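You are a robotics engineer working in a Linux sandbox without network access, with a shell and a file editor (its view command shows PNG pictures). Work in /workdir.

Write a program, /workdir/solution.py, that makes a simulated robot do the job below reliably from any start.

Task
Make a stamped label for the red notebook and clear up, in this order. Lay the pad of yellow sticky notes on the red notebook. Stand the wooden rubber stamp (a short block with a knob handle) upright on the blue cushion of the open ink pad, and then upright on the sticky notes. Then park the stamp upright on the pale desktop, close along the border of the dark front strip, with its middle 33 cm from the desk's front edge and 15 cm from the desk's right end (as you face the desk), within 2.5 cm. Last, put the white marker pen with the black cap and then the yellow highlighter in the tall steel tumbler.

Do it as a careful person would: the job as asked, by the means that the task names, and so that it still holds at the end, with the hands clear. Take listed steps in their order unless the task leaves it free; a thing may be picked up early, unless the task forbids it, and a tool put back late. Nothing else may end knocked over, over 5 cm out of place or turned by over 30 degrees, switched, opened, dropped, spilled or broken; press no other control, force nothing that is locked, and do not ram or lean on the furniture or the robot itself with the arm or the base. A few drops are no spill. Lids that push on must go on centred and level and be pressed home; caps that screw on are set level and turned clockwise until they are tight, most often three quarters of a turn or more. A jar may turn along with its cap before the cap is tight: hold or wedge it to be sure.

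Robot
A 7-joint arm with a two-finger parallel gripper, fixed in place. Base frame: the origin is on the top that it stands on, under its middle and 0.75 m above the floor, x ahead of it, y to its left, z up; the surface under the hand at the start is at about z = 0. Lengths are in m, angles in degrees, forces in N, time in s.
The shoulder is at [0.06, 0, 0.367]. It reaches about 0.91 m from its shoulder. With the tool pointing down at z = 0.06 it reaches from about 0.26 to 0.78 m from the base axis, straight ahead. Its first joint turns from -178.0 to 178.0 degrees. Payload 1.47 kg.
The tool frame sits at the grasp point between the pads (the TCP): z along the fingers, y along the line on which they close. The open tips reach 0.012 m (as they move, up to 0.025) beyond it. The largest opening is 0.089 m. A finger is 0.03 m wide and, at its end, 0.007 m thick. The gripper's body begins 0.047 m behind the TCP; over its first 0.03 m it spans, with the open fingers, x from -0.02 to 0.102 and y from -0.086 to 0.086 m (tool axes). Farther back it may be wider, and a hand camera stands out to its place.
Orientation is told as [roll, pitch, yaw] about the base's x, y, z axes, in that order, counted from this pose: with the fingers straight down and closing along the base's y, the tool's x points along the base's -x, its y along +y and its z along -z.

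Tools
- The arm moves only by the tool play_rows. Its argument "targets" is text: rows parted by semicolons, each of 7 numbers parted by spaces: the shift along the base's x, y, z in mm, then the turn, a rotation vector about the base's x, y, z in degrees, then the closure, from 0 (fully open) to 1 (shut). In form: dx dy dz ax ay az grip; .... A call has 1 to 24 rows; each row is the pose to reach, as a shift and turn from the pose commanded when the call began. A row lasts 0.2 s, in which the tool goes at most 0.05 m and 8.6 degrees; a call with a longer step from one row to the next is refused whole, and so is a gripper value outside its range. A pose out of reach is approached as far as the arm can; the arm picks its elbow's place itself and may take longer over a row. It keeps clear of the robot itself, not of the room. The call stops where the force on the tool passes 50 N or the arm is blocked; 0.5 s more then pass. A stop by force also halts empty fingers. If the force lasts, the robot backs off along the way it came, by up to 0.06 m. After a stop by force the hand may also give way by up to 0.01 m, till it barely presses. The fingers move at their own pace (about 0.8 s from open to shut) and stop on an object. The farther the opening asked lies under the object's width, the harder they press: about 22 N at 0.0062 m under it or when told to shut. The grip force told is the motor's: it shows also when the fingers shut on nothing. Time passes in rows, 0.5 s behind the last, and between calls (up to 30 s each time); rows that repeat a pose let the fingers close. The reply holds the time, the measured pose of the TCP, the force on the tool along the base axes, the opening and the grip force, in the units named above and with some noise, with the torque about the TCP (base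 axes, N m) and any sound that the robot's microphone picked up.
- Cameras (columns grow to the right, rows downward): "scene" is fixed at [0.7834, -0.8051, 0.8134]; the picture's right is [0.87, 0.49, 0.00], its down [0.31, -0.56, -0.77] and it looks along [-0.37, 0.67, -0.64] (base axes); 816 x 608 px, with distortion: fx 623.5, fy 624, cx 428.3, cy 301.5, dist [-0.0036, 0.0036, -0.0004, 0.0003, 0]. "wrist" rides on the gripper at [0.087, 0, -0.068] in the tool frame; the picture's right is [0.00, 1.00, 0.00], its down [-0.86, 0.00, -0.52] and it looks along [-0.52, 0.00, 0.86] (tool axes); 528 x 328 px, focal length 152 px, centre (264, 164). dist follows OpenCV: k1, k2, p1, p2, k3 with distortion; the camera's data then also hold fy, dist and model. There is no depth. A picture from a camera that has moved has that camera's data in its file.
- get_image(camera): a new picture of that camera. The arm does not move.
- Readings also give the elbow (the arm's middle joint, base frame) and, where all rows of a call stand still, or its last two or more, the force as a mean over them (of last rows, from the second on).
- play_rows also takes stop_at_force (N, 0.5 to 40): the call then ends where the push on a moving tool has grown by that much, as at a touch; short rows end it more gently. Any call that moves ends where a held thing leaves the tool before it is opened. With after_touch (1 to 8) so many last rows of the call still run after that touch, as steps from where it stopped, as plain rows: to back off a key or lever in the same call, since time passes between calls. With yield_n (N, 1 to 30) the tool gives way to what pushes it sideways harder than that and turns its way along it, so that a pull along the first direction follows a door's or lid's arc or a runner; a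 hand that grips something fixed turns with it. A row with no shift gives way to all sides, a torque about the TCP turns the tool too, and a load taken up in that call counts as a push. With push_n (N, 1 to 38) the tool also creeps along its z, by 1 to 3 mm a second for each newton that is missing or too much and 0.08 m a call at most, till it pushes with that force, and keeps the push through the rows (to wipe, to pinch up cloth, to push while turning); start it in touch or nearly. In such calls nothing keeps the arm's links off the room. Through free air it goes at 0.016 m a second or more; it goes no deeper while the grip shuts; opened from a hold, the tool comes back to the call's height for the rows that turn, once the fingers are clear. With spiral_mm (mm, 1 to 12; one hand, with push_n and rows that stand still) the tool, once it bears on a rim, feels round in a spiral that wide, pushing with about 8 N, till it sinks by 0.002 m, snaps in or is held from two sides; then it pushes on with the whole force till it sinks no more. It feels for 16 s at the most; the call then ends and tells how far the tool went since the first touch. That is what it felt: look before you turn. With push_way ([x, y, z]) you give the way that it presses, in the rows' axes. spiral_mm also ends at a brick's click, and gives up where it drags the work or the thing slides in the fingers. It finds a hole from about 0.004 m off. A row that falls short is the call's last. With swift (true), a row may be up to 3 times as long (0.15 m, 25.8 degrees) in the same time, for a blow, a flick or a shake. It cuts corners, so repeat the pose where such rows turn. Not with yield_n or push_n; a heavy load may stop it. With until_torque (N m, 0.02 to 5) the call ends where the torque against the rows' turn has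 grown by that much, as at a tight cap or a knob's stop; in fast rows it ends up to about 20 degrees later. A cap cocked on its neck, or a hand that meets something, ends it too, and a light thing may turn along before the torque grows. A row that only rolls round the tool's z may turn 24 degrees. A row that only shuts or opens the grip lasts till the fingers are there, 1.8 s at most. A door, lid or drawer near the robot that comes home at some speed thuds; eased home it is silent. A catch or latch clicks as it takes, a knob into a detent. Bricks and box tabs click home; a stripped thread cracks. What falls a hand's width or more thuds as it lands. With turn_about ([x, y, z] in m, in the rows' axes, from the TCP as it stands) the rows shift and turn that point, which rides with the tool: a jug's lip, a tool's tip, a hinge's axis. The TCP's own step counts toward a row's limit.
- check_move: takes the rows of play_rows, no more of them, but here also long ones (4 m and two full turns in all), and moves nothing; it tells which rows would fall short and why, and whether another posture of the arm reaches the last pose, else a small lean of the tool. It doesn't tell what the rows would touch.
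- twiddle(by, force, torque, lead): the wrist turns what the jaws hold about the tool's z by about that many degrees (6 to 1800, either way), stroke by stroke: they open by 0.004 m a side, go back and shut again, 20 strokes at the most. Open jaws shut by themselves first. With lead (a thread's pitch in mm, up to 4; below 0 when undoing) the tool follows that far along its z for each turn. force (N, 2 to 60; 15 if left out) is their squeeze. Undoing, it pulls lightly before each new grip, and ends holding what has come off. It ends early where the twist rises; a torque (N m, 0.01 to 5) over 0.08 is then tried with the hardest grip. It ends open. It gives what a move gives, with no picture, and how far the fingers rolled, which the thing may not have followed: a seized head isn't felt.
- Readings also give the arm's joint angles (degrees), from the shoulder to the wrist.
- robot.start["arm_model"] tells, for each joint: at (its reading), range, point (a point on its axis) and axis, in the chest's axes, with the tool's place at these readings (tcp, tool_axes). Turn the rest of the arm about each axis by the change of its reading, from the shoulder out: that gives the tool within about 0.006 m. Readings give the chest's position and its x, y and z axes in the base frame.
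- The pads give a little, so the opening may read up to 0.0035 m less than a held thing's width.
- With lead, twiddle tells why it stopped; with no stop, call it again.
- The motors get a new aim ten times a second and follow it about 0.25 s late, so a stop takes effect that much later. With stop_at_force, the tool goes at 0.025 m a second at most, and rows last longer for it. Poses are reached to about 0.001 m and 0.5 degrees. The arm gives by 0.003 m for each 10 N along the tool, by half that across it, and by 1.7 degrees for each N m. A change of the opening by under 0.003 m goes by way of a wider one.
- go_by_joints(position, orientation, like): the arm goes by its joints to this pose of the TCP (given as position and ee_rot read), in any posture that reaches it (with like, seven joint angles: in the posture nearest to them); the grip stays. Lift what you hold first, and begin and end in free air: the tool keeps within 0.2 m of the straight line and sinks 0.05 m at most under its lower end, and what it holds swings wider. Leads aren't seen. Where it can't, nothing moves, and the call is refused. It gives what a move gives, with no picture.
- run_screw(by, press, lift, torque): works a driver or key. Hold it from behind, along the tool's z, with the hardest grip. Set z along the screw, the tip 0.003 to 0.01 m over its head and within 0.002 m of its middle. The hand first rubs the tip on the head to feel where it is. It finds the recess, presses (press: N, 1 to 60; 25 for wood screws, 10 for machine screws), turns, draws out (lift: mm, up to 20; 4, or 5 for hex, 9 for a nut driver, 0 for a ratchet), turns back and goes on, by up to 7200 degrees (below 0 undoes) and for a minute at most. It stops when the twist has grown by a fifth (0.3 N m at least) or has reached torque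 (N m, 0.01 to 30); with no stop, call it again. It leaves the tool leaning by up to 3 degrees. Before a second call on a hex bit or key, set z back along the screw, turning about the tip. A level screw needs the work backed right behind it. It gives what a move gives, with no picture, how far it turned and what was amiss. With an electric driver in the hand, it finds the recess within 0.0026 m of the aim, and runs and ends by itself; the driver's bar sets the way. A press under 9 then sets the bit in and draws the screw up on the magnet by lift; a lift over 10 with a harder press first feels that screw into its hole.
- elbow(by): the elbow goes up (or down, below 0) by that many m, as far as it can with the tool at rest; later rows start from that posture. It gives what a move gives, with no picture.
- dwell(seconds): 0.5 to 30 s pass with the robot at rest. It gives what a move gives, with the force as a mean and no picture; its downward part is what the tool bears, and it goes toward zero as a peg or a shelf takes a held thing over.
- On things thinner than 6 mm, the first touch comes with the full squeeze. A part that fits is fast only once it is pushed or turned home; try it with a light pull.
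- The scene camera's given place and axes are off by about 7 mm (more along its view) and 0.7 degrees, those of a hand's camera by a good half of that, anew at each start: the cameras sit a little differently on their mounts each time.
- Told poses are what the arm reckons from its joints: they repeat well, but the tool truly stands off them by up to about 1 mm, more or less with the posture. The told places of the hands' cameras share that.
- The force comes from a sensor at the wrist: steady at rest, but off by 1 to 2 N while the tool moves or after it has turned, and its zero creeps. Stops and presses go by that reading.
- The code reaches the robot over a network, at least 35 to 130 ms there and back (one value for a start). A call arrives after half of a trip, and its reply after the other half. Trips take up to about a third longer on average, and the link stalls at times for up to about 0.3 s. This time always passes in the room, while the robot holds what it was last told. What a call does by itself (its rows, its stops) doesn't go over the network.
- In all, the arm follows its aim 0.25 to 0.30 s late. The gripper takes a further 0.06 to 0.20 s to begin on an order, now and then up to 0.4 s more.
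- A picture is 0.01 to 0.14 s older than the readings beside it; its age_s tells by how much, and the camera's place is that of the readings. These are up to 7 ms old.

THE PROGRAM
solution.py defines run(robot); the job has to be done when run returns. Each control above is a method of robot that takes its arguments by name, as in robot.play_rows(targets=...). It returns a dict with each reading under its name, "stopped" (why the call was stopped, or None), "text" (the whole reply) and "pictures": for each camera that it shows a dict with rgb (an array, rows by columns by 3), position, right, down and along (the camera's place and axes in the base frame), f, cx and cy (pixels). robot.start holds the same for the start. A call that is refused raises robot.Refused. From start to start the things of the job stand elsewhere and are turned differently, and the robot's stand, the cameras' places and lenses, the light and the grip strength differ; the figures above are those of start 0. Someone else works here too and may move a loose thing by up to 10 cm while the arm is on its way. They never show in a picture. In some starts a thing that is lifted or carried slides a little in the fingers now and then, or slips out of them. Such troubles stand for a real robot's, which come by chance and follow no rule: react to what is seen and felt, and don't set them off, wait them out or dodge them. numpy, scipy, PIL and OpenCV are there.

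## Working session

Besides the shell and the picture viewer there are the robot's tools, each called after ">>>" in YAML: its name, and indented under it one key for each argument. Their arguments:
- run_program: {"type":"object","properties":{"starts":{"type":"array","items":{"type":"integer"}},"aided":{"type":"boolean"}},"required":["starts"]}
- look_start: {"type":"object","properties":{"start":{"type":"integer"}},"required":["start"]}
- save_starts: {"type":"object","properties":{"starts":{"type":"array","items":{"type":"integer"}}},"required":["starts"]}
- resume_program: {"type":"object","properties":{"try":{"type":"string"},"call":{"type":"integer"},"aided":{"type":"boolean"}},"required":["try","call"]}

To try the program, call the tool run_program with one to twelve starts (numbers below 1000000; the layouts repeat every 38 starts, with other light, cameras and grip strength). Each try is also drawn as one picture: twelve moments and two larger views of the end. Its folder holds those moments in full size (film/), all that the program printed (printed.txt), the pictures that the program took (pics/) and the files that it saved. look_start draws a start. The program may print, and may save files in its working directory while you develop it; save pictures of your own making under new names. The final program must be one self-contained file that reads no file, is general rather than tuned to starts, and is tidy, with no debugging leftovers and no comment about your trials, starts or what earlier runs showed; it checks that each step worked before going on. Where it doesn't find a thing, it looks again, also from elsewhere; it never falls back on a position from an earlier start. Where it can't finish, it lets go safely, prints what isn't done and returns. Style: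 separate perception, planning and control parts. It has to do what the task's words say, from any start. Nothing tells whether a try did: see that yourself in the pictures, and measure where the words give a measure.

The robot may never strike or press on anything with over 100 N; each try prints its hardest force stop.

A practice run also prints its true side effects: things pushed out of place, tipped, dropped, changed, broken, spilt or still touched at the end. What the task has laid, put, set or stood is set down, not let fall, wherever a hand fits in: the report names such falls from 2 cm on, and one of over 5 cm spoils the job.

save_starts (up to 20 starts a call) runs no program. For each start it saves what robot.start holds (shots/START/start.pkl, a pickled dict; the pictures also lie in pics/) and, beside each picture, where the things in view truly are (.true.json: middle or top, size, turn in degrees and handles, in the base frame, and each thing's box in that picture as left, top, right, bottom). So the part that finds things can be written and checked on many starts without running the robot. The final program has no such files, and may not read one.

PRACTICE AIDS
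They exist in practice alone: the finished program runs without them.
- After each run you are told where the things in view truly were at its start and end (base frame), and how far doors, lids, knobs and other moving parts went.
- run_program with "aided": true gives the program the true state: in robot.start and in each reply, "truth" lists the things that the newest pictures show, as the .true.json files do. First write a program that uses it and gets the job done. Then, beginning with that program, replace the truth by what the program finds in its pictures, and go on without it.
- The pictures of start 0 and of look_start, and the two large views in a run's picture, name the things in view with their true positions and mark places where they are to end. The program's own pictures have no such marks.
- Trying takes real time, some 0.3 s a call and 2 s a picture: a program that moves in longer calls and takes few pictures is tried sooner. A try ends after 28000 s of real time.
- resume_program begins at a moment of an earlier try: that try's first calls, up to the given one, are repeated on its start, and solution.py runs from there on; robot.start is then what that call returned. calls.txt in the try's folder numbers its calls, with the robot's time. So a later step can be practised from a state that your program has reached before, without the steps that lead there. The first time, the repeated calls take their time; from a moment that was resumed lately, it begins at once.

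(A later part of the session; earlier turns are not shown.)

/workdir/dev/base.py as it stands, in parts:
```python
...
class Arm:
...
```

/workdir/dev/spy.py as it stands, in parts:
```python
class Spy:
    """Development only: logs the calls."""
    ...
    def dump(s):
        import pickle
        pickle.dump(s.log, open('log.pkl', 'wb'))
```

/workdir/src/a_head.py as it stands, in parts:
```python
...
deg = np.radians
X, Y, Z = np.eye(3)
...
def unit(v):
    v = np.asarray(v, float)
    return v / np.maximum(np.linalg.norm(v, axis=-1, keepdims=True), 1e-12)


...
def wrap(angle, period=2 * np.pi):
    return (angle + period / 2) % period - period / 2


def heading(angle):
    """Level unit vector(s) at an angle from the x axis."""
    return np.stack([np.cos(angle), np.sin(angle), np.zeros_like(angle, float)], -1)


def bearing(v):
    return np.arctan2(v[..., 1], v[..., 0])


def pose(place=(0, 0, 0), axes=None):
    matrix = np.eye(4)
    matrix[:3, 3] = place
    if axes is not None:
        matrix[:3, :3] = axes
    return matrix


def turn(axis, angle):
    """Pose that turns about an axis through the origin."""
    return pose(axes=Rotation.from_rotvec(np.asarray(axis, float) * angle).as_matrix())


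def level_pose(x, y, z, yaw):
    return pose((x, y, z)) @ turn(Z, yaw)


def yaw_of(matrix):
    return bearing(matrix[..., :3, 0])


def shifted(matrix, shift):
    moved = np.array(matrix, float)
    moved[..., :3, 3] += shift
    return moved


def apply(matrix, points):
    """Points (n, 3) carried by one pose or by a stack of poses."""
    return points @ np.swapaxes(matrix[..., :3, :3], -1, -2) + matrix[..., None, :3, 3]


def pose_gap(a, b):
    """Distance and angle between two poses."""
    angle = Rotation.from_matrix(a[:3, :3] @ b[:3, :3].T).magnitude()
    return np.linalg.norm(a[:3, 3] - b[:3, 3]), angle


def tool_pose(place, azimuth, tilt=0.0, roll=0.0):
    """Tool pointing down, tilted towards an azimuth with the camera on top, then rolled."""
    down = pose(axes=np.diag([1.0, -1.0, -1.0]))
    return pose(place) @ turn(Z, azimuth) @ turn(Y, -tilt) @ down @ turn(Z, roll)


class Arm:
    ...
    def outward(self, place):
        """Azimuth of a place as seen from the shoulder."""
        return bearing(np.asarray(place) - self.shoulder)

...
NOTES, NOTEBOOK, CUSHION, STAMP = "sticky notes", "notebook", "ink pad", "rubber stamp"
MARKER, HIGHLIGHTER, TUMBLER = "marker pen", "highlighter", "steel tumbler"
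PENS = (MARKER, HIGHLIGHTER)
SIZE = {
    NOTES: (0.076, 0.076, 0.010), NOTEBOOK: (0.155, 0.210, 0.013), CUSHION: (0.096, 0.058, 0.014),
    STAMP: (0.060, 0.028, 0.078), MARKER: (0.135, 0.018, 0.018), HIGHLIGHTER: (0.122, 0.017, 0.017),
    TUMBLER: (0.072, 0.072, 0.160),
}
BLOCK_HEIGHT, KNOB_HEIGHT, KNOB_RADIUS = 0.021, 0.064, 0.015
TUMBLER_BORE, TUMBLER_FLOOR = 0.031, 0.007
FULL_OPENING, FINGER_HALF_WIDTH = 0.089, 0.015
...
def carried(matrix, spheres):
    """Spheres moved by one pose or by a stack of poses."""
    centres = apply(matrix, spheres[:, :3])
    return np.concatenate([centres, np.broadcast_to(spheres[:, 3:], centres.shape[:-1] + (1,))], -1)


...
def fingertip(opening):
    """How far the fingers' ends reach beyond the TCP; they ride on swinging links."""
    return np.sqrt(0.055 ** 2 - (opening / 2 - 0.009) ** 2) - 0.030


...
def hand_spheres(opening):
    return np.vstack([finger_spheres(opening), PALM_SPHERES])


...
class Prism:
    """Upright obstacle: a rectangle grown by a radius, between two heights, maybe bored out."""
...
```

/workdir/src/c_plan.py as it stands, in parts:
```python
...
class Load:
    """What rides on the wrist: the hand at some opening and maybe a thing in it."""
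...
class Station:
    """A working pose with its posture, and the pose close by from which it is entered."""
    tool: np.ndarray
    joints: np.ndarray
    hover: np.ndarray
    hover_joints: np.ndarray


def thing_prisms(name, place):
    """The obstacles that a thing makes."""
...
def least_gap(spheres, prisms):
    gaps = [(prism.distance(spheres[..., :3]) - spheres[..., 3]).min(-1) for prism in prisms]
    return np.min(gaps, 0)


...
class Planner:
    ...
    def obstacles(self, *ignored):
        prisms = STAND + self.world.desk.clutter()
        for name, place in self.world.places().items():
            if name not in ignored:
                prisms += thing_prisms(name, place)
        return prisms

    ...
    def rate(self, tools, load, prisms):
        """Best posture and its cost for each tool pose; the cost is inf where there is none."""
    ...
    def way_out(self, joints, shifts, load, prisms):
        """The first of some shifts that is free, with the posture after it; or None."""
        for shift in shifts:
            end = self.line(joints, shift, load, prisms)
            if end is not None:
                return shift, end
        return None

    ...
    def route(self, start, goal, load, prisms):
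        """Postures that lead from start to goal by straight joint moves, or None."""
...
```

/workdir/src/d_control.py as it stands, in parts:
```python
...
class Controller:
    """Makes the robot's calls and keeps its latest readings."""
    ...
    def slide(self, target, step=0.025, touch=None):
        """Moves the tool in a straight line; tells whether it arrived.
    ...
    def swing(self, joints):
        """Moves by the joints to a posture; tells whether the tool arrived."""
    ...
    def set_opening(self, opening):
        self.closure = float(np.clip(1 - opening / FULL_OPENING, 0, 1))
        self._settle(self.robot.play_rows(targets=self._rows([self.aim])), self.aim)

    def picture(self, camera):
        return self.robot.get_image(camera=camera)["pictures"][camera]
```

```bash
cd /workdir && cat > src/c_transfer.py <<'EOF'


OPEN_WIDTH = {NOTES: FULL_OPENING, STAMP: 0.062, MARKER: 0.036, HIGHLIGHTER: 0.036}
HELD_WIDTH = {NOTES: 0.076, STAMP: 0.030, MARKER: 0.018, HIGHLIGHTER: 0.017}
GROUND_GAP = 0.0013


def pinch(spot, azimuth, tilt, flip, width, depth):
    """Tool pose whose fingers, tilted along a low thing, reach a depth below a spot on it."""
    corner = np.clip(tilt / deg(25), -1, 1) * FINGER_HALF_WIDTH
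    ahead = fingertip(width) * np.sin(tilt) - corner * np.cos(tilt)
    drop = fingertip(width) * np.cos(tilt) + FINGER_HALF_WIDTH * abs(np.sin(tilt))
    return tool_pose(spot - ahead * heading(azimuth) + (drop - depth) * Z, azimuth, tilt, flip)


def notes_grips(place):
    for quarter, tilt, back in itertools.product(range(4), deg([-12, 0, 12, 24, 34, 42, 50, 56]), (0, 0.014, 0.026)):
        azimuth = yaw_of(place) + quarter * np.pi / 2
        spot = place[:3, 3] - back * heading(azimuth)
        yield pinch(spot, azimuth, tilt, 0, HELD_WIDTH[NOTES], -GROUND_GAP), 0.6 * abs(tilt) + 25 * back


def stamp_grips(place):
    knob = apply(place, KNOB_HEIGHT * Z[None])[0]
    for azimuth, tilt, deep in itertools.product(deg(np.arange(0, 360, 15)), deg([0, 15, 30, 45, 58]), (0.006, 0.016)):
        yield tool_pose(knob, azimuth, tilt) @ pose(-deep * Z), 0.5 * tilt + 100 * (deep - 0.006)


def pen_grips(name, place):
    length, width, _ = SIZE[name]
    for end, inset, tilt, flip, lean in itertools.product(
            (1, -1), (0.017, 0.04), deg([-20, 0, 15, 30, 45, 55]), (0, np.pi), deg([0, -12, 12])):
        along = end * heading(yaw_of(place))
        spot = place[:3, 3] + (length / 2 - inset) * along
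        depth = width / 2 - GROUND_GAP - (OPEN_WIDTH[name] / 2 + 0.003) * abs(np.sin(lean))
        tool = pinch(np.zeros(3), bearing(-along), tilt, flip, width, depth)
        yield shifted(turn(along, lean) @ tool, spot), 10 * abs(lean)


def grips(name, place):
    """Tool poses that take hold of a thing, and what each of them costs."""
    found = pen_grips(name, place) if name in PENS else notes_grips(place) if name == NOTES else stamp_grips(place)
    tools, costs = zip(*found)
    return np.array(tools), np.array(costs)


@dataclass
class Spot:
    """Goal for a thing that stands on something, lined up with it if that matters."""
    frame: np.ndarray
    base: str = None
    period: float = np.pi
    weight: float = 0.0

    def poses(self, name, in_hand):
        turns = deg(np.arange(0, 360, 10))
        poses = np.array([self.frame @ turn(Z, angle) for angle in turns])
        return poses, self.weight * (wrap(turns, self.period) / deg(20)) ** 2

    def approaches(self, place):
        return [0.045 * Z, 0.025 * Z]


@dataclass
class Inside:
    """Goal for a pen: upright in the tumbler, as deep as the fingers can follow."""
    frame: np.ndarray
    base: str = None

    RIM_GAP = 0.005

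    def poses(self, name, in_hand):
        hand = np.linalg.inv(in_hand)
        upright = turn(Y, -np.sign(hand[0, 3]) * np.pi / 2)
        heights = np.arange(0.004, 0.14, 0.002)
        poses = np.array([shifted(upright, (TUMBLER_FLOOR + SIZE[name][0] / 2 + rise) * Z) for rise in heights])
        gaps = least_gap(carried(poses @ hand, hand_spheres(OPEN_WIDTH[name])), thing_prisms(TUMBLER, pose()))
        lowest = min(np.flatnonzero(gaps < self.RIM_GAP).max(initial=-1) + 1, len(heights) - 1)
        poses = np.array([pose(self.frame[:3, 3]) @ turn(Z, angle) @ poses[lowest]
                          for angle in deg(np.arange(0, 360, 15))])
        return poses, np.full(len(poses), 60 * heights[lowest])

    def approaches(self, place):
        rise = SIZE[TUMBLER][2] + SIZE[MARKER][0] / 2 - place[2, 3]
        return [(rise + 0.025) * Z, (rise + 0.012) * Z]


class TransferPlanner(Planner):
    """Chooses how to take a thing so that it can be put where it belongs."""

    def _station(self, tool, joints, entries, entry_load, exits, exit_load, prisms):
        entry = self.way_out(joints, entries, entry_load, prisms)
        leave = entry and self.way_out(joints, exits, exit_load, prisms)
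        return leave and Station(tool, joints, shifted(tool, entry[0]), entry[1], shifted(tool, leave[0]), leave[1])

    def retreats(self, tool):
        back = -tool[:3, 2]
        return [0.07 * back, 0.07 * unit(back + Z), 0.06 * Z, 0.04 * back]

    def lifts(self, tool):
        away = heading(self.arm.outward(tool[:3, 3]))
        back = unit(-tool[:3, 2] * (1, 1, 0))
        return [0.045 * Z, 0.025 * Z] + [0.02 * Z + reach * way for reach in (0.05, 0.1) for way in (back, away)]

    def pick(self, name, tool, joints):
        """The station for taking a thing with the tool at a pose, or None."""
        held = Load(HELD_WIDTH[name], name, np.linalg.inv(tool) @ self.world.places()[name])
        return self._station(tool, joints, self.retreats(tool), Load(OPEN_WIDTH[name]),
                             self.lifts(tool), held, self.obstacles(name))

    def _rate_goal(self, load, goal):
        poses, costs = goal.poses(load.name, load.in_hand)
        tools = poses @ np.linalg.inv(load.in_hand)
        joints, effort = self.rate(tools, Load(OPEN_WIDTH[load.name], load.name, load.in_hand),
                                   self.obstacles(load.name, goal.base))
        return tools, joints, costs + effort

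    def _put(self, load, goal, tool, joints):
        return self._station(tool, joints, goal.approaches(tool @ load.in_hand), load, self.retreats(tool),
                             Load(OPEN_WIDTH[load.name]), self.obstacles(load.name, goal.base))

    def put(self, load, goal, now):
        """The best station for putting a held thing at its goal, or None."""
        tools, joints, costs = self._rate_goal(load, goal)
        costs = costs + self.travel(now, joints)
        for k in np.argsort(costs)[:min(8, np.isfinite(costs).sum())]:
            station = self._put(load, goal, tools[k], joints[k])
            if station:
                return station
        return None

    def travel(self, start, ends):
        return 0.3 * np.nan_to_num(np.linalg.norm((ends - start) * self.JOINT_WEIGHTS, axis=-1))

    def transfer(self, name, goal):
        """Stations for taking a thing and for putting it at its goal, with their cost; or None."""
        place = self.world.places()[name]
        tools, costs = grips(name, place)
        joints, effort = self.rate(tools, Load(OPEN_WIDTH[name]), self.obstacles(name))
        costs, options = costs + effort, []
        for k in np.argsort(costs)[:min(40, np.isfinite(costs).sum())]:
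            load = Load(HELD_WIDTH[name], name, np.linalg.inv(tools[k]) @ place)
            ends, end_joints, end_costs = self._rate_goal(load, goal)
            totals = costs[k] + end_costs + self.travel(joints[k], end_joints)
            options += [(totals[j], k, load, ends[j], end_joints[j])
                        for j in np.argsort(totals)[:3] if np.isfinite(totals[j])]
        picks = {}
        for total, k, load, end, end_joints in sorted(options, key=lambda option: option[0])[:40]:
            if k not in picks:
                picks[k] = self.pick(name, tools[k], joints[k])
            put = picks[k] and self._put(load, goal, end, end_joints)
            if put:
                return picks[k], put, total
        return None
EOF
python - <<'EOF'
import re
p='/workdir/src/c_plan.py'; s=open(p).read()
s=s.replace('''    """A working pose with its posture, and the pose close by from which it is entered."""
    tool: np.ndarray
    joints: np.ndarray
    hover: np.ndarray
    hover_joints: np.ndarray
''','''    """A working pose and the poses close by for coming and leaving, each with its posture."""
    tool: np.ndarray
    joints: np.ndarray
    entry: np.ndarray
    entry_joints: np.ndarray
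    exit: np.ndarray
    exit_joints: np.ndarray
''')
open(p,'w').write(s)
EOF
cat dev/base.py; cat dev/cam0.py
cat > dev/lib.py <<'EOF'
import pickle, json, time, sys, os
_g = globals()
for _f in ('a_head','b_percept','c_plan','c_transfer','d_control','e_job'):
    _p=f'/workdir/src/{_f}.py'
    if os.path.exists(_p): exec(compile(open(_p).read(), _p, 'exec'), _g)
np.set_printoptions(precision=3, suppress=True, linewidth=200)
def start(s): return pickle.load(open(f'/workdir/shots/{s}/start.pkl','rb'))
def truth(s):
    T={}
    for c in ('scene','wrist'):
        for t in json.load(open(f'/workdir/shots/{s}/pics/000_{c}.true.json'))['things']: T.setdefault(t['name'],t)
    return T
def true_places(T):
    o={}
    for n,t in T.items():
        if n in SIZE:
            c=np.array(t.get('centre') or t['top'])
            z=c[2] if n in PENS else (0 if n==CUSHION else t['foot_top_z'][0])
            o[n]=level_pose(c[0],c[1],z,deg(t['yaw']))
    return o
class Desk0:
    def __init__(s,yaw): s.f=turn(Z,yaw)
    def clutter(s): return [Prism(s.f@pose((0,.67,0)),(2,.5),0,0,.05)]
    def inset(s,p): return (p@s.f[:3,:3])[...,1]+.4
class World0:
    def __init__(s,T): s.p=true_places(T); s.desk=Desk0(deg(T[STAMP]['yaw']))
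    def places(s): return s.p
EOF
cat > dev/p1.py <<'EOF'
from lib import *
def desc(st):
    z=st.tool[:3,2]; return 't%2.0f'%np.degrees(np.arccos(-z[2]))+('f' if st.tool[2,0]<-.05 else ' ')
for s in map(int,sys.argv[1:]) if len(sys.argv)>1 else range(38):
    S=start(s); T=truth(s); W=World0(T); arm=Arm(S); P=TransferPlanner(arm,W); out=[]; t0=time.time()
    dx=np.hypot(*T['desk right end']['top'][:2]) if 'desk right end' in T else .1
    park=W.desk.f@pose((.8,-.07,0))
    q=deg(S['joint angles'])
    for name,goal in ((NOTES,lambda:Spot(W.p[NOTEBOOK]@pose((0,0,.013)),NOTEBOOK,np.pi/2,.05)),(STAMP,lambda:Spot(W.p[CUSHION]@pose((0,0,.014)),CUSHION,np.pi,1)),
        (STAMP,lambda:Spot(W.p[NOTES]@pose((0,0,.01)),NOTES,np.pi/2,.05)),(STAMP,lambda:Spot(park,None,np.pi,4)),(MARKER,lambda:Inside(W.p[TUMBLER])),(HIGHLIGHTER,lambda:Inside(W.p[TUMBLER]))):
        g=goal(); r=P.transfer(name,g)
        if r is None:
            out.append('  ---NONE---   ')
            if name in PENS: del W.p[name]
            else: W.p[name]=g.frame
            continue
        a,b,c=r; ih=np.linalg.inv(a.tool)@W.p[name]
        r1=P.route(q,a.entry_joints,Load(OPEN_WIDTH[name]),P.obstacles()); r2=P.route(a.exit_joints,b.entry_joints,Load(HELD_WIDTH[name],name,ih),P.obstacles(name)); q=b.exit_joints
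        W.p[name]=b.tool@ih
        x=''
        if name in PENS: x='d%2.0f'%(1000*(W.p[name][2,3]-SIZE[name][0]/2-.007)); del W.p[name]
        out.append('%s>%s %4.1f %s%s%s'%(desc(a),desc(b),c,len(r1) if r1 else 'X',len(r2) if r2 else 'X',x))
    print('%2d'%s,' | '.join(out),'%.0fs'%(time.time()-t0),flush=True)
EOF
cd dev && (OMP_NUM_THREADS=1 python p1.py $(seq 0 18) > o1.txt 2>&1 & OMP_NUM_THREADS=1 python p1.py $(seq 19 37) > o2.txt 2>&1; wait); cat o1.txt o2.txt
```

```text
import numpy as np, cv2, pickle, time
from scipy.spatial.transform import Rotation as Rot
R0=np.diag([-1.,1.,-1.])
def rot_of(r): return Rot.from_euler('xyz',r['ee_rot'],degrees=True).as_matrix()@R0
def rpy(r,p,y): return Rot.from_euler('xyz',[r,p,y],degrees=True).as_matrix()@R0
class Arm:
    def __init__(s,robot):
        s.r=robot; s.last=robot.start; s.grip=0.0; s.n=0; s.log=[]
    @property
    def p(s): return np.array(s.last['position'])
    @property
    def R(s): return rot_of(s.last)
    def rows(s,p,R,grip=None,step=0.04,ang=7):
        if grip is None: grip=s.grip
        d=np.array(p)-s.p; w=Rot.from_matrix(R@s.R.T).as_rotvec(degrees=True)
        n=int(max(1,np.ceil(np.linalg.norm(d)/step),np.ceil(np.linalg.norm(w)/ang)))
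        return [np.r_[d*1000*k/n,w*k/n,grip] for k in range(1,n+1)]
    def txt(s,rows): return '; '.join(' '.join(f'{v:.3f}' for v in r) for r in rows)
    def go(s,p,R=None,grip=None,step=0.04,ang=7,**kw):
        if R is None: R=s.R
        for _ in range(6):
            rows=s.rows(p,R,grip,step,ang)
            s.last=s.r.play_rows(targets=s.txt(rows[:24]),**kw)
            if grip is not None: s.grip=grip
            if len(rows)<=24 or s.last['stopped']: break
        s.show()
        return s.last
    def show(s):
        l=s.last
        print('t',l['time_s'],'p',l['position'],'r',l['ee_rot'],'F',l['force'],'gap',l['finger_gap'],l['grasp_force'],'q',l['joint angles'],'stop',l['stopped'])
    def setgrip(s,g):
        s.last=s.r.play_rows(targets=f'0 0 0 0 0 0 {g}'); s.grip=g; s.show()
    def pic(s,cam):
        r=s.r.get_image(camera=cam); s.log.append(r); return r['pictures'][cam]
    def dump(s):
        pickle.dump(s.log,open('log.pkl','wb'))
import numpy as np,cv2,json,pickle
def proj(c,P):
    d=np.asarray(P,float)-c['position']; x=d@c['right']; y=d@c['down']; z=d@c['along']
    return np.stack([c['f']*x/z+c['cx'],c.get('fy',c['f'])*y/z+c['cy']],-1)
def truth(s):
    T={}
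    for c in ('scene','wrist'):
        for t in json.load(open(f'/workdir/shots/{s}/pics/000_{c}.true.json'))['things']:
            T.setdefault(t['name'],t)
    return T
def start(s): return pickle.load(open(f'/workdir/shots/{s}/start.pkl','rb'))
def ortho(c,x0,x1,y0,y1,z,res):
    X,Y=np.meshgrid(np.arange(x0,x1,res),np.arange(y1,y0,-res))
    u=proj(c,np.stack([X,Y,0*X+z],-1)).astype(np.float32)
    return cv2.remap(c['rgb'],u[...,0],u[...,1],cv2.INTER_LINEAR)
 0 t12 >t12   0.5 11 | t15 >t15   0.3 11 | t 0 >t 0   1.2 11 | t15 >t15   0.6 11 | t20 >t110   5.1 23d56 | t30f>t60   5.9 12d74 4s
/workdir/dev/p1.py:3: RuntimeWarning: invalid value encountered in arccos
  z=st.tool[:3,2]; return 't%2.0f'%np.degrees(np.arccos(-z[2]))+('f' if st.tool[2,0]<-.05 else ' ')
 1 tnan >t 0   0.3 11 | t30 >t30   0.6 11 | t 0 >t 0   1.0 11 | t15 >t15   0.5 11 | t 0 >t90f  4.7 12d56 | t 0 >t90f  5.5 12d70 3s
 2 t42 >t42   1.9 12 | t45 >t45   0.9 22 | t 0 >t 0   1.0 22 | t15 >t15   0.6 11 | t 0 >t90f  4.8 22d56 | t15f>t75   5.7 22d72 3s
 3 t34 >t34   3.5 22 | t15 >t15   0.3 11 | t 0 >t 0   1.0 11 | t15 >t15   0.5 11 | t30f>t60   5.0 43d60 | t 0 >t90f  5.5 12d70 4s
 4 t 0 >t 0   0.4 11 | t30 >t30   0.5 11 | t30 >t30   1.4 11 | t15 >t15   0.5 11 | t 0 >t90   5.4 22d56 | t15f>t75   5.8 22d72 3s
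 5 t42 >t42   1.2 13 | t30 >t30   0.6 21 | t30 >t30   1.4 11 | t15 >t15   0.5 11 | t 0 >t90f  4.8 23d56 | t15f>t75   5.6 22d72 3s
 6 t42 >t42   1.0 12 | t15 >t15   0.5 21 | t 0 >t 0   0.9 11 | t15 >t15   0.5 11 | t 0 >t90f  6.6 X4d56 | t 0 >t90   5.8 22d70 4s
 7 t24 >t24   0.8 12 | t15 >t15   0.3 11 | t30 >t30   1.4 11 | t15 >t15   0.7 11 | t 0 >t90f  4.7 12d56 | t 0 >t90f  5.5 12d68 3s
 8 t 0 >t 0   0.1 11 | t 0 >t 0   0.2 11 | t 0 >t 0   0.9 11 | t15 >t15   0.4 11 | t 0 >t90f  4.9 22d56 | tnan >t90   5.7 23d70 4s
 9 t34 >t34   0.6 11 |   ---NONE---    | t15 >t15   1.0 11 | t15 >t15   1.7 11 | t 0 >t90f  5.2 23d56 | t 0 >t90f  5.3 22d70 2s
10 t42 >t42   1.8 22 | t45 >t45   1.0 21 | t 0 >t 0   1.1 21 | t15 >t15   0.7 11 | t55 >t35f  5.1 22d56 | t 0 >t90f  5.4 22d70 3s
11 t42 >t42   1.8 12 | t 0 >t 0   0.3 11 | t 0 >t 0   1.2 11 | t15 >t15   0.6 11 | t 0 >t90f  4.7 12d56 | t15 >t75f  6.0 22d72 3s
12 t 0 >t 0   0.4 11 | tnan >tnan   0.2 11 | t 0 >t 0   1.0 11 | t15 >t15   0.7 11 | t55 >t35f  5.2 22d56 | t 0 >t90f  6.0 12d70 3s
13 t34 >t34   1.9 12 | t15 >t15   0.4 21 | t15 >t15   1.3 11 | t15 >t15   0.6 11 | t30f>t60   5.0 32d60 | t30f>t60   5.8 12d74 3s
14 t34 >t34   0.7 12 | t30 >t30   0.5 11 | t 0 >t 0   0.9 11 | t15 >t15   0.5 11 | t55 >t35f  4.9 23d56 | tnan >t90   5.6 12d70 3s
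15 t42 >t42   1.6 12 | t45 >t45   0.8 22 | t15 >t15   1.2 21 | t15 >t15   0.5 11 | t 0 >t90f  5.2 23d56 | t15f>t75   5.7 32d72 3s
16 t42 >t42   1.4 12 | t45 >t45   0.8 12 | t30 >t30   1.4 11 | t15 >t15   0.7 21 | t 0 >t90f  4.9 23d56 | t15 >t75f  6.2 22d72 3s
17 t50 >t50   1.9 12 | t15 >t15   0.4 21 | t 0 >tnan   1.0 11 | t15 >t15   0.6 11 | t 0 >t90f  5.3 22d56 | t55 >t35f  5.7 32d68 3s
18   ---NONE---    | t 0 >t 0   0.2 11 | t 0 >t 0   1.1 11 | t15 >t15   0.7 11 | t15 >t75f  6.0 13d58 | t 0 >t90f  5.5 12d68 3s
/workdir/dev/p1.py:3: RuntimeWarning: invalid value encountered in arccos
  z=st.tool[:3,2]; return 't%2.0f'%np.degrees(np.arccos(-z[2]))+('f' if st.tool[2,0]<-.05 else ' ')
19 t42 >t42   0.9 11 | t15 >t15   0.4 11 | t15 >t15   1.2 11 | t15 >t15   0.5 11 | t12 >t90f  6.8 13d56 | tnan >t90f  6.7 23d68 4s
20 t24 >t24   0.8 12 | t 0 >t 0   0.1 11 | t 0 >tnan   1.1 11 | t15 >t15   0.7 11 | t12 >t90f  6.9 23d56 | t 0 >t90f  5.5 33d70 3s
21 t24 >t24   0.8 12 | t 0 >t 0   0.2 11 | t 0 >tnan   1.0 11 | t15 >t15   0.7 11 | t30f>t60   5.0 22d60 | t 0 >t90f  5.8 12d70 3s
22 t34 >t34   1.0 12 | t 0 >t 0   0.3 11 | t 0 >t 0   1.1 11 | t15 >t15   0.8 11 |   ---NONE---    | t 0 >t90f  5.4 12d70 3s
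23 t34 >t34   1.4 12 | t 0 >t 0   0.2 21 | t15 >t15   1.4 11 | t15 >t15   0.8 11 | t 0 >t90f  4.7 12d56 | t45 >t45f  6.2 12d72 3s
24   ---NONE---    | t 0 >t 0   0.1 11 | t 0 >tnan   1.0 11 | t15 >t15   0.5 11 | tnan >t90f  5.1 23d56 | t 0 >t90f  5.5 12d70 3s
25 t 0 >t 0   0.4 11 | t 0 >t 0   0.2 11 | t 0 >t 0   0.9 11 | t15 >t15   0.6 11 | tnan >t90f  5.1 22d56 | t30 >t60f  6.8 34d74 4s
26 t42 >t42   1.1 12 | t30 >t30   0.6 11 | t 0 >t 0   1.0 11 | t15 >t15   0.7 11 | t15 >t75f  5.7 34d58 | t 0 >t90f  5.4 22d70 3s
27 t34 >t34   0.7 12 | t15 >t15   0.5 11 | t30 >t30   1.2 11 | t15 >t15   0.5 11 | t55 >t35f  5.1 22d56 | t 0 >t90f  5.7 12d70 3s
28 t50 >t50   1.9 22 | t15 >t15   0.4 21 | t 0 >t 0   1.1 11 | t15 >t15   0.6 11 | t 0 >t90f  4.7 12d56 | t 0 >t90f  5.6 32d68 3s
29 t24 >t24   0.8 11 | t45 >t45   2.2 11 | t 0 >t 0   1.1 21 | t15 >t15   0.7 11 | t30f>t60   5.2 12d60 | t 0 >t90f  5.5 12d68 3s
30 t24 >t24   0.7 11 | t 0 >tnan   0.1 11 | t 0 >t 0   1.1 11 | t15 >t15   0.6 11 | t 0 >t90f  5.2 23d56 | t 0 >t90f  5.4 32d70 4s
31 t 0 >t 0   0.2 11 | t15 >t15   0.4 11 | t 0 >t 0   1.1 11 | t15 >t15   0.6 11 | t 0 >t90f  4.8 23d56 | t 0 >t90f  5.6 12d68 4s
32 t24 >t24   0.7 12 | t 0 >t 0   0.3 21 | t 0 >t 0   1.0 11 | t15 >t15   0.6 11 | t30f>t60   5.0 12d60 | t 0 >t90f  5.5 12d70 3s
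33 t56 >t56   3.1 12 | t15 >t15   0.3 11 | t15 >t15   1.1 11 | t15 >t15   0.5 11 | t 0 >t90f  4.9 23d56 | t55 >t35f  6.6 22d68 3s
34 t42 >t42   1.5 12 | t15 >t15   0.2 21 | t15 >t15   1.1 11 | t15 >t15   0.6 11 | t 0 >t90f  4.8 23d56 | t30f>t60   5.8 22d74 3s
35 t34 >t34   0.9 11 | t 0 >t 0   0.4 21 | t 0 >t 0   1.1 11 | t15 >t15   0.7 11 | t15 >t75f  6.0 X2d58 | t 0 >t90f  5.8 22d68 4s
36 t42 >t42   1.7 12 | t15 >t15   0.3 21 | t15 >t15   1.3 11 | t15 >t15   0.7 11 | t 0 >t90f  4.7 12d56 | t55 >t35f  6.1 22d68 3s
37 t42 >t42   1.2 12 | t 0 >t 0   0.2 22 | t 0 >t 0   1.1 12 | t15 >t15   0.7 11 | t 0 >t90f  4.8 23d56 | t46 >t45f  9.0 22d72 4s
```

```bash
cd /workdir && cat > dev/e4.py <<'EOF'

class Desk0:
    def __init__(s,yaw): s.f=turn(Z,yaw)
    def clutter(s): return [Prism(s.f@pose((0,.67,0)),(2,.5),0,0,.05)]
    def inset(s,p): return (p@s.f[:3,:3])[...,1]+.4
class World0:
    def __init__(s,spy): s.spy=spy; s.desk=Desk0(deg(spy.truth[STAMP]['yaw'])); s.gone=set()
    def places(s):
        o={}
        for n,t in s.spy.truth.items():
            if n in SIZE and n not in s.gone:
                c=np.array(t.get('centre') or t['top'])
                z=c[2] if n in PENS else (0 if n==CUSHION else t['foot_top_z'][0])
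                o[n]=level_pose(c[0],c[1],z,deg(t['yaw']))
        return o
def run(robot):
    robot=Spy(robot); arm=Arm(robot.start); C=Controller(robot,arm); W=World0(robot); P=TransferPlanner(arm,W)
    def goto(q,load,ign=()):
        for w in P.route(C.joints,q,load,P.obstacles(*ign)):
            if not C.swing(w): print('swing failed')
    park=W.desk.f@pose((.75,-.07,0))
    try:
      for name,goal in ((NOTES,lambda:Spot(W.places()[NOTEBOOK]@pose((0,0,.013)),NOTEBOOK,np.pi/2,.05)),(STAMP,lambda:Spot(W.places()[CUSHION]@pose((0,0,.014)),CUSHION,np.pi,1)),
        (STAMP,lambda:Spot(W.places()[NOTES]@pose((0,0,.01)),NOTES,np.pi/2,.05)),(STAMP,lambda:Spot(park,None,np.pi,4)),(MARKER,lambda:Inside(W.places()[TUMBLER])),(HIGHLIGHTER,lambda:Inside(W.places()[TUMBLER]))):
        robot.watch=name; print(name)
        a,b,c=P.transfer(name,goal()); p=W.places()[name]
        C.set_opening(OPEN_WIDTH[name]); goto(a.entry_joints,Load(OPEN_WIDTH[name])); C.picture('wrist')
        if pose_gap(p,W.places()[name])[0]>.002:
            print('moved'); a,b,c=P.transfer(name,goal()); p=W.places()[name]; goto(a.entry_joints,Load(OPEN_WIDTH[name])); C.picture('wrist')
        C.slide(a.tool,touch=6); C.picture('wrist'); C.set_opening(0); load=Load(HELD_WIDTH[name],name,np.linalg.inv(a.tool)@p)
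        C.slide(a.exit); C.picture('wrist')
        goto(b.entry_joints,load,[name]); C.picture('wrist')
        if name in PENS: C.picture('scene'); C.slide(b.tool,touch=3); W.gone.add(name)
        else: C.slide(shifted(b.tool,.006*Z)); C.slide(shifted(b.tool,-.006*Z),step=.0015,touch=3)
        C.picture('wrist'); C.set_opening(OPEN_WIDTH[name]); C.slide(b.exit); C.picture('wrist'); C.picture('scene')
        if name in PENS:
            tp=W.places()[TUMBLER][:3,3]; az=arm.outward(tp)
            q,c=P.rate(tool_pose(tp-.06*heading(az)+.22*Z,az,deg(15))[None],Load(.04),P.obstacles()); goto(q[0],Load(.04)); C.picture('wrist')
    finally: robot.dump()
EOF
cat src/a_head.py src/c_plan.py src/c_transfer.py src/d_control.py dev/spy.py dev/e4.py > solution.py
```

```text
(no output)
```

>>> run_program:
  starts: [0]
  aided: true

```text
start 0: the program ran to its end; ended at 143 s after 112 calls; force stops 0; side effects: vacuum cup tipped; stamp tipped; vacuum cup was pushed out of place; picture: runs/008_start0/film.png
truly, at the start (base frame, m): sticky notes middle [0.655, -0.348, 0.005], turned 160.0 degrees; notebook middle [0.453, -0.243, 0.007], turned 99.0 degrees; rubber stamp middle [0.756, -0.152, 0.039], turned 0.0 degrees; ink pad top [0.713, 0.104, 0.014], turned -150.0 degrees; marker pen middle [0.375, 0.082, 0.009], turned -151.0 degrees; steel tumbler middle [0.516, 0.063, 0.08], turned 106.0 degrees; highlighter middle [0.139, -0.174, 0.009], turned -82.0 degrees
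truly, at the end (base frame, m): sticky notes middle [0.453, -0.244, 0.018], turned -81.0 degrees; notebook middle [0.453, -0.243, 0.007], turned 99.0 degrees; rubber stamp middle [0.771, 0.007, 0.017], turned 20.0 degrees; ink pad top [0.732, 0.107, 0.014], turned -156.0 degrees; marker pen middle [0.437, 0.093, 0.009], turned -18.0 degrees; steel tumbler middle [0.644, 0.101, 0.047], turned 105.0 degrees; highlighter middle [0.564, -0.003, 0.008], turned 147.0 degrees; ink pad middle [0.747, 0.074, 0.008], turned -156.0 degrees; rechargeable cell middle [0.473, 0.21, 0.007], turned -9.0 degrees; rechargeable cell middle [0.438, 0.184, 0.007], turned 5.0 degrees; black disc case lid middle [0.58, 0.26, 0.009], turned to -0.0 degrees (shut 0.0, open 170.0); blank disc middle [0.58, 0.26, 0.005], turned 20.0 degrees; rechargeable cell middle [0.417, 0.199, 0.007], turned -6.0 degrees; disc case middle [0.579, 0.268, 0.004], turned 4.0 degrees; white disc case lid middle [0.79, 0.26, 0.009], turned to -0.0 degrees (shut 0.0, open 170.0); rechargeable cell middle [0.457, 0.3, 0.007], turned 24.0 degrees
truly, parts that move: white disc case lid turns from 0 (shut) to 170 (open) degrees: -0 at the start, -0 to -0 on the way, -0 at the end; black disc case lid turns from 0 (shut) to 170 (open) degrees: -0 at the start, -0 to -0 on the way, -0 at the end; disc write button slides from 0 (shut) to 2 (open) mm: -0 at the start, -0 to -0 on the way, -0 at the end; disc writer lid turns from 0 (shut) to 100 (open) degrees: -0 at the start, -0 to -0 on the way, -0 at the end; right charger spring contact slides from 0 (shut) to 4 (open) mm: -0 at the start, -0 to -0 on the way, -0 at the end; left charger spring contact slides from 0 (shut) to 4 (open) mm: -0 at the start, -0 to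 -0 on the way, -0 at the end
] F[-0.2, 0.1, -0.1] g36.0/0 q[8, 9, 1, 131, -1, 25, 1] dq1   | [0.514, 0.063, 0.068] y100 t90 in [-92, 10, 130]
highlighter
   #92 play t108.1 p[567, 82, 217] F[-0.1, 0.1, -0.1] g36.0/0 q[8, 9, 1, 131, -1, 25, 1]  {'mean force': [-0.11, 0.06, -0.22]} | [0.139, -0.174, 0.009] y-82 t0 in [-501, 183, 83]
   #93 go_b t110.4 p[150, -251, 91] F[-0.3, 0.3, 0.9] g36.0/0 q[-64, 16, -9, 144, 9, 51, 2] dq2   | [0.139, -0.174, 0.009] y-82 t0 in [-26, 0, 110]
   #95 play t113.9 p[145, -216, 31] F[-0.1, -0.1, 0.3] g35.5/0 q[-64, 24, -7, 148, 14, 38, -2]   | [0.139, -0.174, 0.009] y-82 t0 in [-26, 0, 40]
   #97 play t115.2 p[145, -217, 31] F[-0.1, 0.2, 0.0] g16.8/21 q[-64, 24, -7, 148, 14, 38, -2]  {'mean force': [-0.07, 0.04, 0.2]} | [0.139, -0.174, 0.009] y-82 t0 in [-27, 0, 41]
   #98 play t116.3 p[145, -216, 76] F[-0.1, -0.2, -0.2] g16.8/22 q[-62, 14, -9, 150, 10, 45, 1]   | [0.138, -0.173, 0.053] y-82 t0 in [-27, 1, 42]
   #100 REFUSED go_by_joints it found no way there; nothing moved {'position': [0.62, 0.07, 0.346], 'orientation': [-0.0, 60.0, -105.0], 'like': [-45.662, 19.497, 37.641, 109.499, 56.176, 63.309, -116.0]}
swing failed
   #101 REFUSED go_by_joints it found no way there; nothing moved {'position': [0.62, 0.07, 0.296], 'orientation': [-0.0, 60.0, -105.0], 'like': [-39.688, 23.274, 31.434, 111.137, 58.46, 60.482, -122.0]}
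swing failed
   #104 play t137.0 p[553, 29, 167] F[0.5, -0.6, -0.8] g16.8/21 q[-44, 27, 30, 127, 66, 48, -121]   | [0.552, 0.05, 0.122] y-11 t84 in [-27, 1, 41]
   #105 play t140.4 p[605, 60, 179] F[0.4, -0.3, 2.0] g16.8/22 q[-40, 35, 32, 115, 60, 50, -130] stopped in row 4: the force on the tool changed by as much as was asked; the commanded pose now lies on the row's line, as far along as the tool got {'stopped in row 4': "the force on the tool changed by as much as was asked; the commanded pose now lies on the row's line, as far along as the tool got"} | [0.609, 0.08, 0.135] y2 t89 in [-28, 0, 40]
   #107 play t141.8 p[604, 60, 179] F[0.0, 0.2, 0.1] g36.0/0 q[-40, 35, 32, 115, 60, 50, -130]  {'mean force': [0.17, 0.01, 0.7]} | [0.564, -0.002, 0.013] y147 t78 in [-180, -7, 25]
   #108 play t143.0 p[604, 12, 217] F[0.0, -0.1, 0.1] g36.0/0 q[-45, 33, 30, 111, 54, 60, -131]   | [0.564, -0.003, 0.008] y147 t72 in [-193, -34, 82]
   #111 REFUSED go_by_joints it found no way there; nothing moved {'position': [0.585, 0.091, 0.217], 'orientation': [0.0, 15.0, -170.188], 'like': [9.812, 11.888, -0.0, 126.999, -0.0, 26.113, 0.0]}
swing failed
```

```bash
cd /workdir && sed -e 's/the force on the tool changed.*as the tool got//' -e "s/{'mean force[^}]*}//" runs/008_start0/printed.txt | cut -c1-210 | head -80
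```

```text
sticky notes
   #1 play t1.6 p[298, 117, 469] F[0.0, 0.1, 0.0] g88.8/0 q[59, -44, -20, 127, -14, 95, -136]   | [0.655, -0.348, 0.005] y160 t0 in [-355, -465, 465]
   #2 go_b t4.8 p[645, -344, 89] F[-0.1, 0.0, -0.9] g88.8/0 q[-31, 51, 0, 85, 4, 32, -14] dq1   | [0.655, -0.348, 0.005] y160 t0 in [-7, 0, 84]
   #4 play t8.4 p[659, -349, 21] F[-0.1, 0.1, 0.7] g88.8/0 q[-31, 63, 0, 76, 4, 30, -14]   | [0.655, -0.348, 0.005] y160 t0 in [-7, 0, 15]
   #6 play t10.3 p[658, -349, 21] F[0.0, -0.3, 0.4] g76.0/22 q[-31, 63, 0, 76, 4, 30, -14]   | [0.655, -0.349, 0.005] y160 t0 in [-6, 1, 15]
   #7 play t11.3 p[658, -349, 66] F[0.2, 0.4, -0.5] g76.0/22 q[-31, 57, 0, 79, 4, 32, -14]   | [0.654, -0.349, 0.05] y160 t0 in [-7, 1, 14]
   #9 go_b t14.9 p[453, -240, 79] F[-0.1, -0.3, 0.1] g76.0/21 q[-31, 29, -4, 122, 17, 38, -147] dq1   | [0.453, -0.243, 0.063] y-81 t0 in [-7, 0, 15]
   #11 play t16.0 p[453, -240, 40] F[-0.1, -0.2, 0.1] g76.0/22 q[-32, 35, -2, 121, 18, 34, -148]   | [0.453, -0.244, 0.024] y-81 t0 in [-7, -1, 14]
   #12 play t17.9 p[453, -240, 34] F[-0.1, 0.2, 0.2] g76.0/22 q[-32, 36, -2, 120, 18, 33, -149] stopped in row 6: "} | [0.453, -0.244, 0.018] y-81 t0 in [-8, 0, 14]
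   #14 play t19.2 p[453, -240, 34] F[0.1, 0.2, -0.4] g88.8/0 q[-32, 36, -2, 120, 18, 33, -149]   | [0.453, -0.244, 0.018] y-81 t0 in [-8, 0, 14]
   #15 play t20.4 p[454, -253, 102] F[-0.1, 0.0, -0.6] g88.8/0 q[-32, 27, -4, 120, 15, 42, -147]   | [0.453, -0.244, 0.018] y-81 t0 in [-8, 1, 84]
rubber stamp
   #18 play t22.7 p[454, -253, 103] F[0.0, 0.0, -0.2] g61.9/0 q[-32, 27, -4, 120, 15, 42, -147]   | [0.756, -0.152, 0.039] y0 t0 in [37, 314, 73]
   #19 go_b t25.3 p[739, -162, 137] F[-0.1, 0.4, -0.5] g61.9/0 q[-17, 51, 1, 76, 14, 43, -56] dq0   | [0.756, -0.152, 0.039] y0 t0 in [-6, 1, 100]
   #21 play t28.9 p[755, -153, 70] F[-0.2, 0.0, 0.1] g61.9/0 q[-16, 61, 2, 69, 14, 40, -56]   | [0.756, -0.152, 0.039] y0 t0 in [-7, 0, 30]
   #23 play t30.6 p[755, -153, 70] F[-0.2, 0.2, 0.3] g28.8/23 q[-16, 61, 2, 69, 14, 40, -56]   | [0.756, -0.152, 0.039] y0 t1 in [-6, 0, 30]
   #24 play t31.6 p[754, -153, 114] F[0.1, -0.1, -0.5] g28.8/22 q[-16, 56, 2, 71, 14, 43, -55]   | [0.756, -0.152, 0.084] y0 t1 in [-6, 0, 30]
   #26 go_b t33.0 p[730, 71, 130] F[-0.1, -0.1, 0.1] g28.8/22 q[6, 48, -4, 82, 23, 44, -72] dq1   | [0.731, 0.072, 0.099] y30 t0 in [-7, 0, 30]
   #28 play t34.2 p[730, 72, 91] F[0.2, -0.1, -0.1] g28.8/22 q[6, 53, -3, 81, 23, 40, -73]   | [0.732, 0.073, 0.06] y30 t0 in [-6, 1, 30]
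   #29 play t35.8 p[731, 72, 85] F[0.2, 0.1, 0.4] g28.8/22 q[6, 53, -3, 81, 23, 40, -73] stopped in row 5: "} | [0.732, 0.073, 0.055] y30 t0 in [-6, 1, 30]
   #31 play t37.4 p[731, 72, 85] F[0.1, -0.1, 0.1] g62.4/0 q[6, 53, -3, 81, 23, 40, -73]   | [0.737, 0.063, 0.053] y30 t17 in [-13, 10, 30]
   #32 play t38.6 p[720, 56, 151] F[-0.2, -0.3, -0.3] g62.4/0 q[4, 44, -4, 85, 22, 45, -73]   | [0.763, 0.01, 0.017] y26 t95 in [-53, 60, 125]
rubber stamp
   #35 play t40.5 p[721, 56, 152] F[0.1, -0.2, 0.1] g62.4/0 q[4, 44, -4, 85, 22, 45, -73]   | [0.763, 0.01, 0.017] y26 t95 in [-53, 59, 125]
   #36 go_b t42.0 p[746, 0, 136] F[-0.1, -0.3, -0.1] g62.4/0 q[-2, 47, 0, 85, 14, 36, -42] dq1   | [0.763, 0.01, 0.017] y26 t95 in [-12, 0, 120]
   #38 play t45.5 p[762, 10, 69] F[0.2, 0.2, 0.3] g62.4/0 q[-1, 58, 1, 77, 13, 33, -42]   | [0.763, 0.01, 0.017] y26 t95 in [-12, 1, 50]
   #40 play t47.0 p[762, 10, 69] F[0.0, -0.2, 0.0] g0.0/17 q[-1, 58, 1, 77, 13, 33, -42]   | [0.763, 0.01, 0.017] y26 t95 in [-12, 0, 50]
   #41 play t48.2 p[761, 9, 114] F[0.0, 0.0, -0.1] g0.0/17 q[-1, 52, 0, 79, 13, 36, -40]   | [0.763, 0.01, 0.017] y26 t95 in [-23, 0, 94]
   #43 go_b t51.3 p[453, -245, 138] F[0.1, -0.1, 0.6] g0.0/17 q[-31, 24, -5, 118, 15, 51, -150] dq1   | [0.763, 0.01, 0.017] y26 t95 in [141, 360, 162]
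   #45 play t52.4 p[454, -246, 99] F[0.0, -0.3, 0.7] g0.0/17 q[-32, 29, -4, 118, 16, 46, -151]   | [0.763, 0.01, 0.017] y26 t95 in [152, 359, 125]
   #46 play t54.9 p[454, -245, 87] F[0.2, 0.2, -0.1] g0.0/17 q[-32, 30, -4, 118, 17, 44, -152]   | [0.763, 0.01, 0.017] y26 t95 in [155, 359, 113]
   #48 play t56.4 p[454, -245, 86] F[0.1, 0.1, 0.1] g61.6/0 q[-32, 30, -3, 118, 17, 44, -152]   | [0.763, 0.01, 0.017] y26 t95 in [155, 359, 113]
   #49 play t57.9 p[457, -264, 160] F[0.0, 0.0, 0.0] g61.6/0 q[-33, 23, -5, 114, 14, 55, -150]   | [0.763, 0.01, 0.017] y26 t95 in [154, 360, 189]
rubber stamp
   #52 play t59.7 p[457, -263, 160] F[0.1, 0.0, -0.1] g61.6/0 q[-33, 23, -5, 114, 14, 55, -150]   | [0.763, 0.01, 0.017] y26 t95 in [154, 360, 188]
   #53 go_b t62.6 p[763, 9, 140] F[-0.2, 0.3, 0.5] g61.6/0 q[1, 62, 0, 53, 0, 65, -149] dq2   | [0.763, 0.01, 0.017] y26 t95 in [0, 1, 122]
   #55 play t66.9 p[763, 10, 69] F[0.0, 0.0, -0.1] g61.6/0 q[1, 69, 0, 51, -1, 60, -149]   | [0.763, 0.01, 0.017] y26 t95 in [0, 0, 52]
   #57 play t68.6 p[763, 10, 69] F[-0.1, -0.1, 0.0] g0.0/18 q[1, 69, 0, 51, -1, 60, -149]   | [0.763, 0.01, 0.017] y26 t95 in [0, 0, 52]
   #58 play t69.7 p[763, 10, 114] F[-0.1, -0.1, 0.1] g0.0/18 q[0, 64, 1, 53, -1, 63, -149]   | [0.763, 0.01, 0.017] y26 t95 in [0, 0, 97]
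   #60 go_b t71.0 p[750, -70, 116] F[0.2, -0.1, 0.0] g0.0/17 q[-4, 61, -3, 59, 3, 60, -131] dq3   | [0.763, 0.01, 0.017] y26 t95 in [59, 55, 99]
   #62 play t72.1 p[750, -70, 77] F[0.4, -0.1, -0.2] g0.0/18 q[-4, 65, -3, 58, 3, 57, -131]   | [0.763, 0.01, 0.017] y26 t95 in [59, 55, 60]
   #63 play t74.5 p[750, -70, 64] F[-0.1, -0.2, 0.2] g0.0/18 q[-4, 66, -3, 57, 3, 56, -131]   | [0.763, 0.01, 0.017] y26 t95 in [59, 56, 47]
   #65 play t76.1 p[750, -70, 64] F[-0.1, 0.0, 0.1] g61.6/0 q[-4, 66, -3, 57, 3, 56, -131]   | [0.763, 0.01, 0.017] y26 t95 in [59, 55, 47]
   #66 play t77.5 p[750, -70, 139] F[-0.1, 0.0, -0.3] g61.6/0 q[-4, 59, -2, 59, 2, 63, -131]   | [0.763, 0.01, 0.017] y26 t95 in [59, 56, 122]
marker pen
   #69 play t79.4 p[750, -70, 140] F[0.0, -0.1, 0.1] g35.5/0 q[-4, 59, -2, 58, 2, 63, -131]   | [0.375, 0.082, 0.009] y-151 t0 in [336, -226, 130]
   #70 go_b t82.6 p[400, 96, 216] F[0.3, 0.0, -0.5] g35.5/0 q[26, -22, -13, 167, 1, 16, -17] dq1   | [0.375, 0.082, 0.009] y-151 t0 in [-98, 0, 184]
   #71 go_b t84.2 p[401, 96, 96] F[0.3, -0.2, -0.6] g35.5/0 q[1, 13, 4, 165, -24, -17, 0] dq3   | [0.375, 0.082, 0.009] y-151 t0 in [-57, 0, 72]
   #73 play t87.7 p[422, 107, 30] F[-0.3, 0.0, 0.1] g35.5/0 q[9, 32, 1, 156, -12, -28, -7]   | [0.375, 0.082, 0.009] y-151 t0 in [-57, 0, 1]
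   #75 play t89.0 p[421, 107, 30] F[0.0, -0.1, 0.1] g16.8/22 q[9, 32, 1, 156, -12, -28, -7]   | [0.375, 0.082, 0.009] y-151 t0 in [-57, 0, 1]
   #76 play t90.1 p[422, 108, 74] F[0.0, 0.2, -0.2] g16.8/22 q[5, 20, 4, 160, -16, -20, -4]   | [0.375, 0.082, 0.054] y-151 t0 in [-57, 0, 1]
   #78 REFUSED go_by_joints it found no way there; nothing moved {'position': [0.422, 0.108, 0.194], 'orientation': [-0.042, 19.854, -150.953], 'like': [27.967, -12.161, -11.818, 162.762, 11.436, 9.988, -24.0]}
swing failed
   #79 REFUSED go_by_joints it found no way there; nothing moved {'position': [0.54, 0.044, 0.426], 'orientation': [-180.0, 70.0, 105.0], 'like': [-19.164, 39.414, -5.628, 93.077, 81.367, 133.89, -130.0]}
swing failed
   #80 REFUSED go_by_joints it found no way there; nothing moved {'position': [0.521, 0.043, 0.306], 'orientation': [-180.0, 70.0, 105.0], 'like': [-22.06, 51.658, -2.303, 91.775, 70.818, 129.919, -144.0]}
swing failed
   #83 play t99.5 p[521, 43, 184] F[0.3, -0.2, -0.2] g16.8/22 q[-66, 96, 61, 85, 16, 95, -120]   | [0.515, 0.063, 0.131] y72 t90 in [-57, -1, 2]
   #85 play t100.9 p[521, 43, 184] F[0.3, -0.4, 0.5] g36.0/0 q[-66, 96, 61, 85, 16, 95, -120]   | [0.516, 0.064, 0.068] y-157 t90 in [-117, 0, -19]
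   #86 play t102.1 p[539, -20, 160] F[0.1, -0.3, 0.3] g36.0/0 q[-61, 101, 61, 64, 15, 108, -118]   | [0.515, 0.063, 0.068] y-177 t90 in [-116, -1, 50]
   #89 go_b t104.6 p[524, 119, 276] F[0.2, 0.3, 0.9] g36.0/0 q[-30, 35, 38, 91, 15, 90, -50] dq1   | [0.514, 0.063, 0.068] y100 t90 in [-74, 163, 120]
   #90 go_b t106.7 p[567, 82, 217] F[-0.2, 0.1, -0.1] g36.0/0 q[8, 9, 1, 131, -1, 25, 1] dq1   | [0.514, 0.063, 0.068] y100 t90 in [-92, 10, 130]
highlighter
   #92 play t108.1 p[567, 82, 217] F[-0.1, 0.1, -0.1] g36.0/0 q[8, 9, 1, 131, -1, 25, 1]   | [0.139, -0.174, 0.009] y-82 t0 in [-501, 183, 83]
   #93 go_b t110.4 p[150, -251, 91] F[-0.3, 0.3, 0.9] g36.0/0 q[-64, 16, -9, 144, 9, 51, 2] dq2   | [0.139, -0.174, 0.009] y-82 t0 in [-26, 0, 110]
   #95 play t113.9 p[145, -216, 31] F[-0.1, -0.1, 0.3] g35.5/0 q[-64, 24, -7, 148, 14, 38, -2]   | [0.139, -0.174, 0.009] y-82 t0 in [-26, 0, 40]
   #97 play t115.2 p[145, -217, 31] F[-0.1, 0.2, 0.0] g16.8/21 q[-64, 24, -7, 148, 14, 38, -2]   | [0.139, -0.174, 0.009] y-82 t0 in [-27, 0, 41]
   #98 play t116.3 p[145, -216, 76] F[-0.1, -0.2, -0.2] g16.8/22 q[-62, 14, -9, 150, 10, 45, 1]   | [0.138, -0.173, 0.053] y-82 t0 in [-27, 1, 42]
   #100 REFUSED go_by_joints it found no way there; nothing moved {'position': [0.62, 0.07, 0.346], 'orientation': [-0.0, 60.0, -105.0], 'like': [-45.662, 19.497, 37.641, 109.499, 56.176, 63.309, -116.0]}
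swing failed
   #101 REFUSED go_by_joints it found no way there; nothing moved {'position': [0.62, 0.07, 0.296], 'orientation': [-0.0, 60.0, -105.0], 'like': [-39.688, 23.274, 31.434, 111.137, 58.46, 60.482, -122.0]}
swing failed
   #104 play t137.0 p[553, 29, 167] F[0.5, -0.6, -0.8] g16.8/21 q[-44, 27, 30, 127, 66, 48, -121]   | [0.552, 0.05, 0.122] y-11 t84 in [-27, 1, 41]
   #105 play t140.4 p[605, 60, 179] F[0.4, -0.3, 2.0] g16.8/22 q[-40, 35, 32, 115, 60, 50, -130] stopped in row 4: "} | [0.609, 0.08, 0.135] y2 t89 in [-28, 0, 40]
   #107 play t141.8 p[604, 60, 179] F[0.0, 0.2, 0.1] g36.0/0 q[-40, 35, 32, 115, 60, 50, -130]   | [0.564, -0.002, 0.013] y147 t78 in [-180, -7, 25]
   #108 play t143.0 p[604, 12, 217] F[0.0, -0.1, 0.1] g36.0/0 q[-45, 33, 30, 111, 54, 60, -131]   | [0.564, -0.003, 0.008] y147 t72 in [-193, -34, 82]
   #111 REFUSED go_by_joints it found no way there; nothing moved {'position': [0.585, 0.091, 0.217], 'orientation': [0.0, 15.0, -170.188], 'like': [9.812, 11.888, -0.0, 126.999, -0.0, 26.113, 0.0]}
swing failed
```

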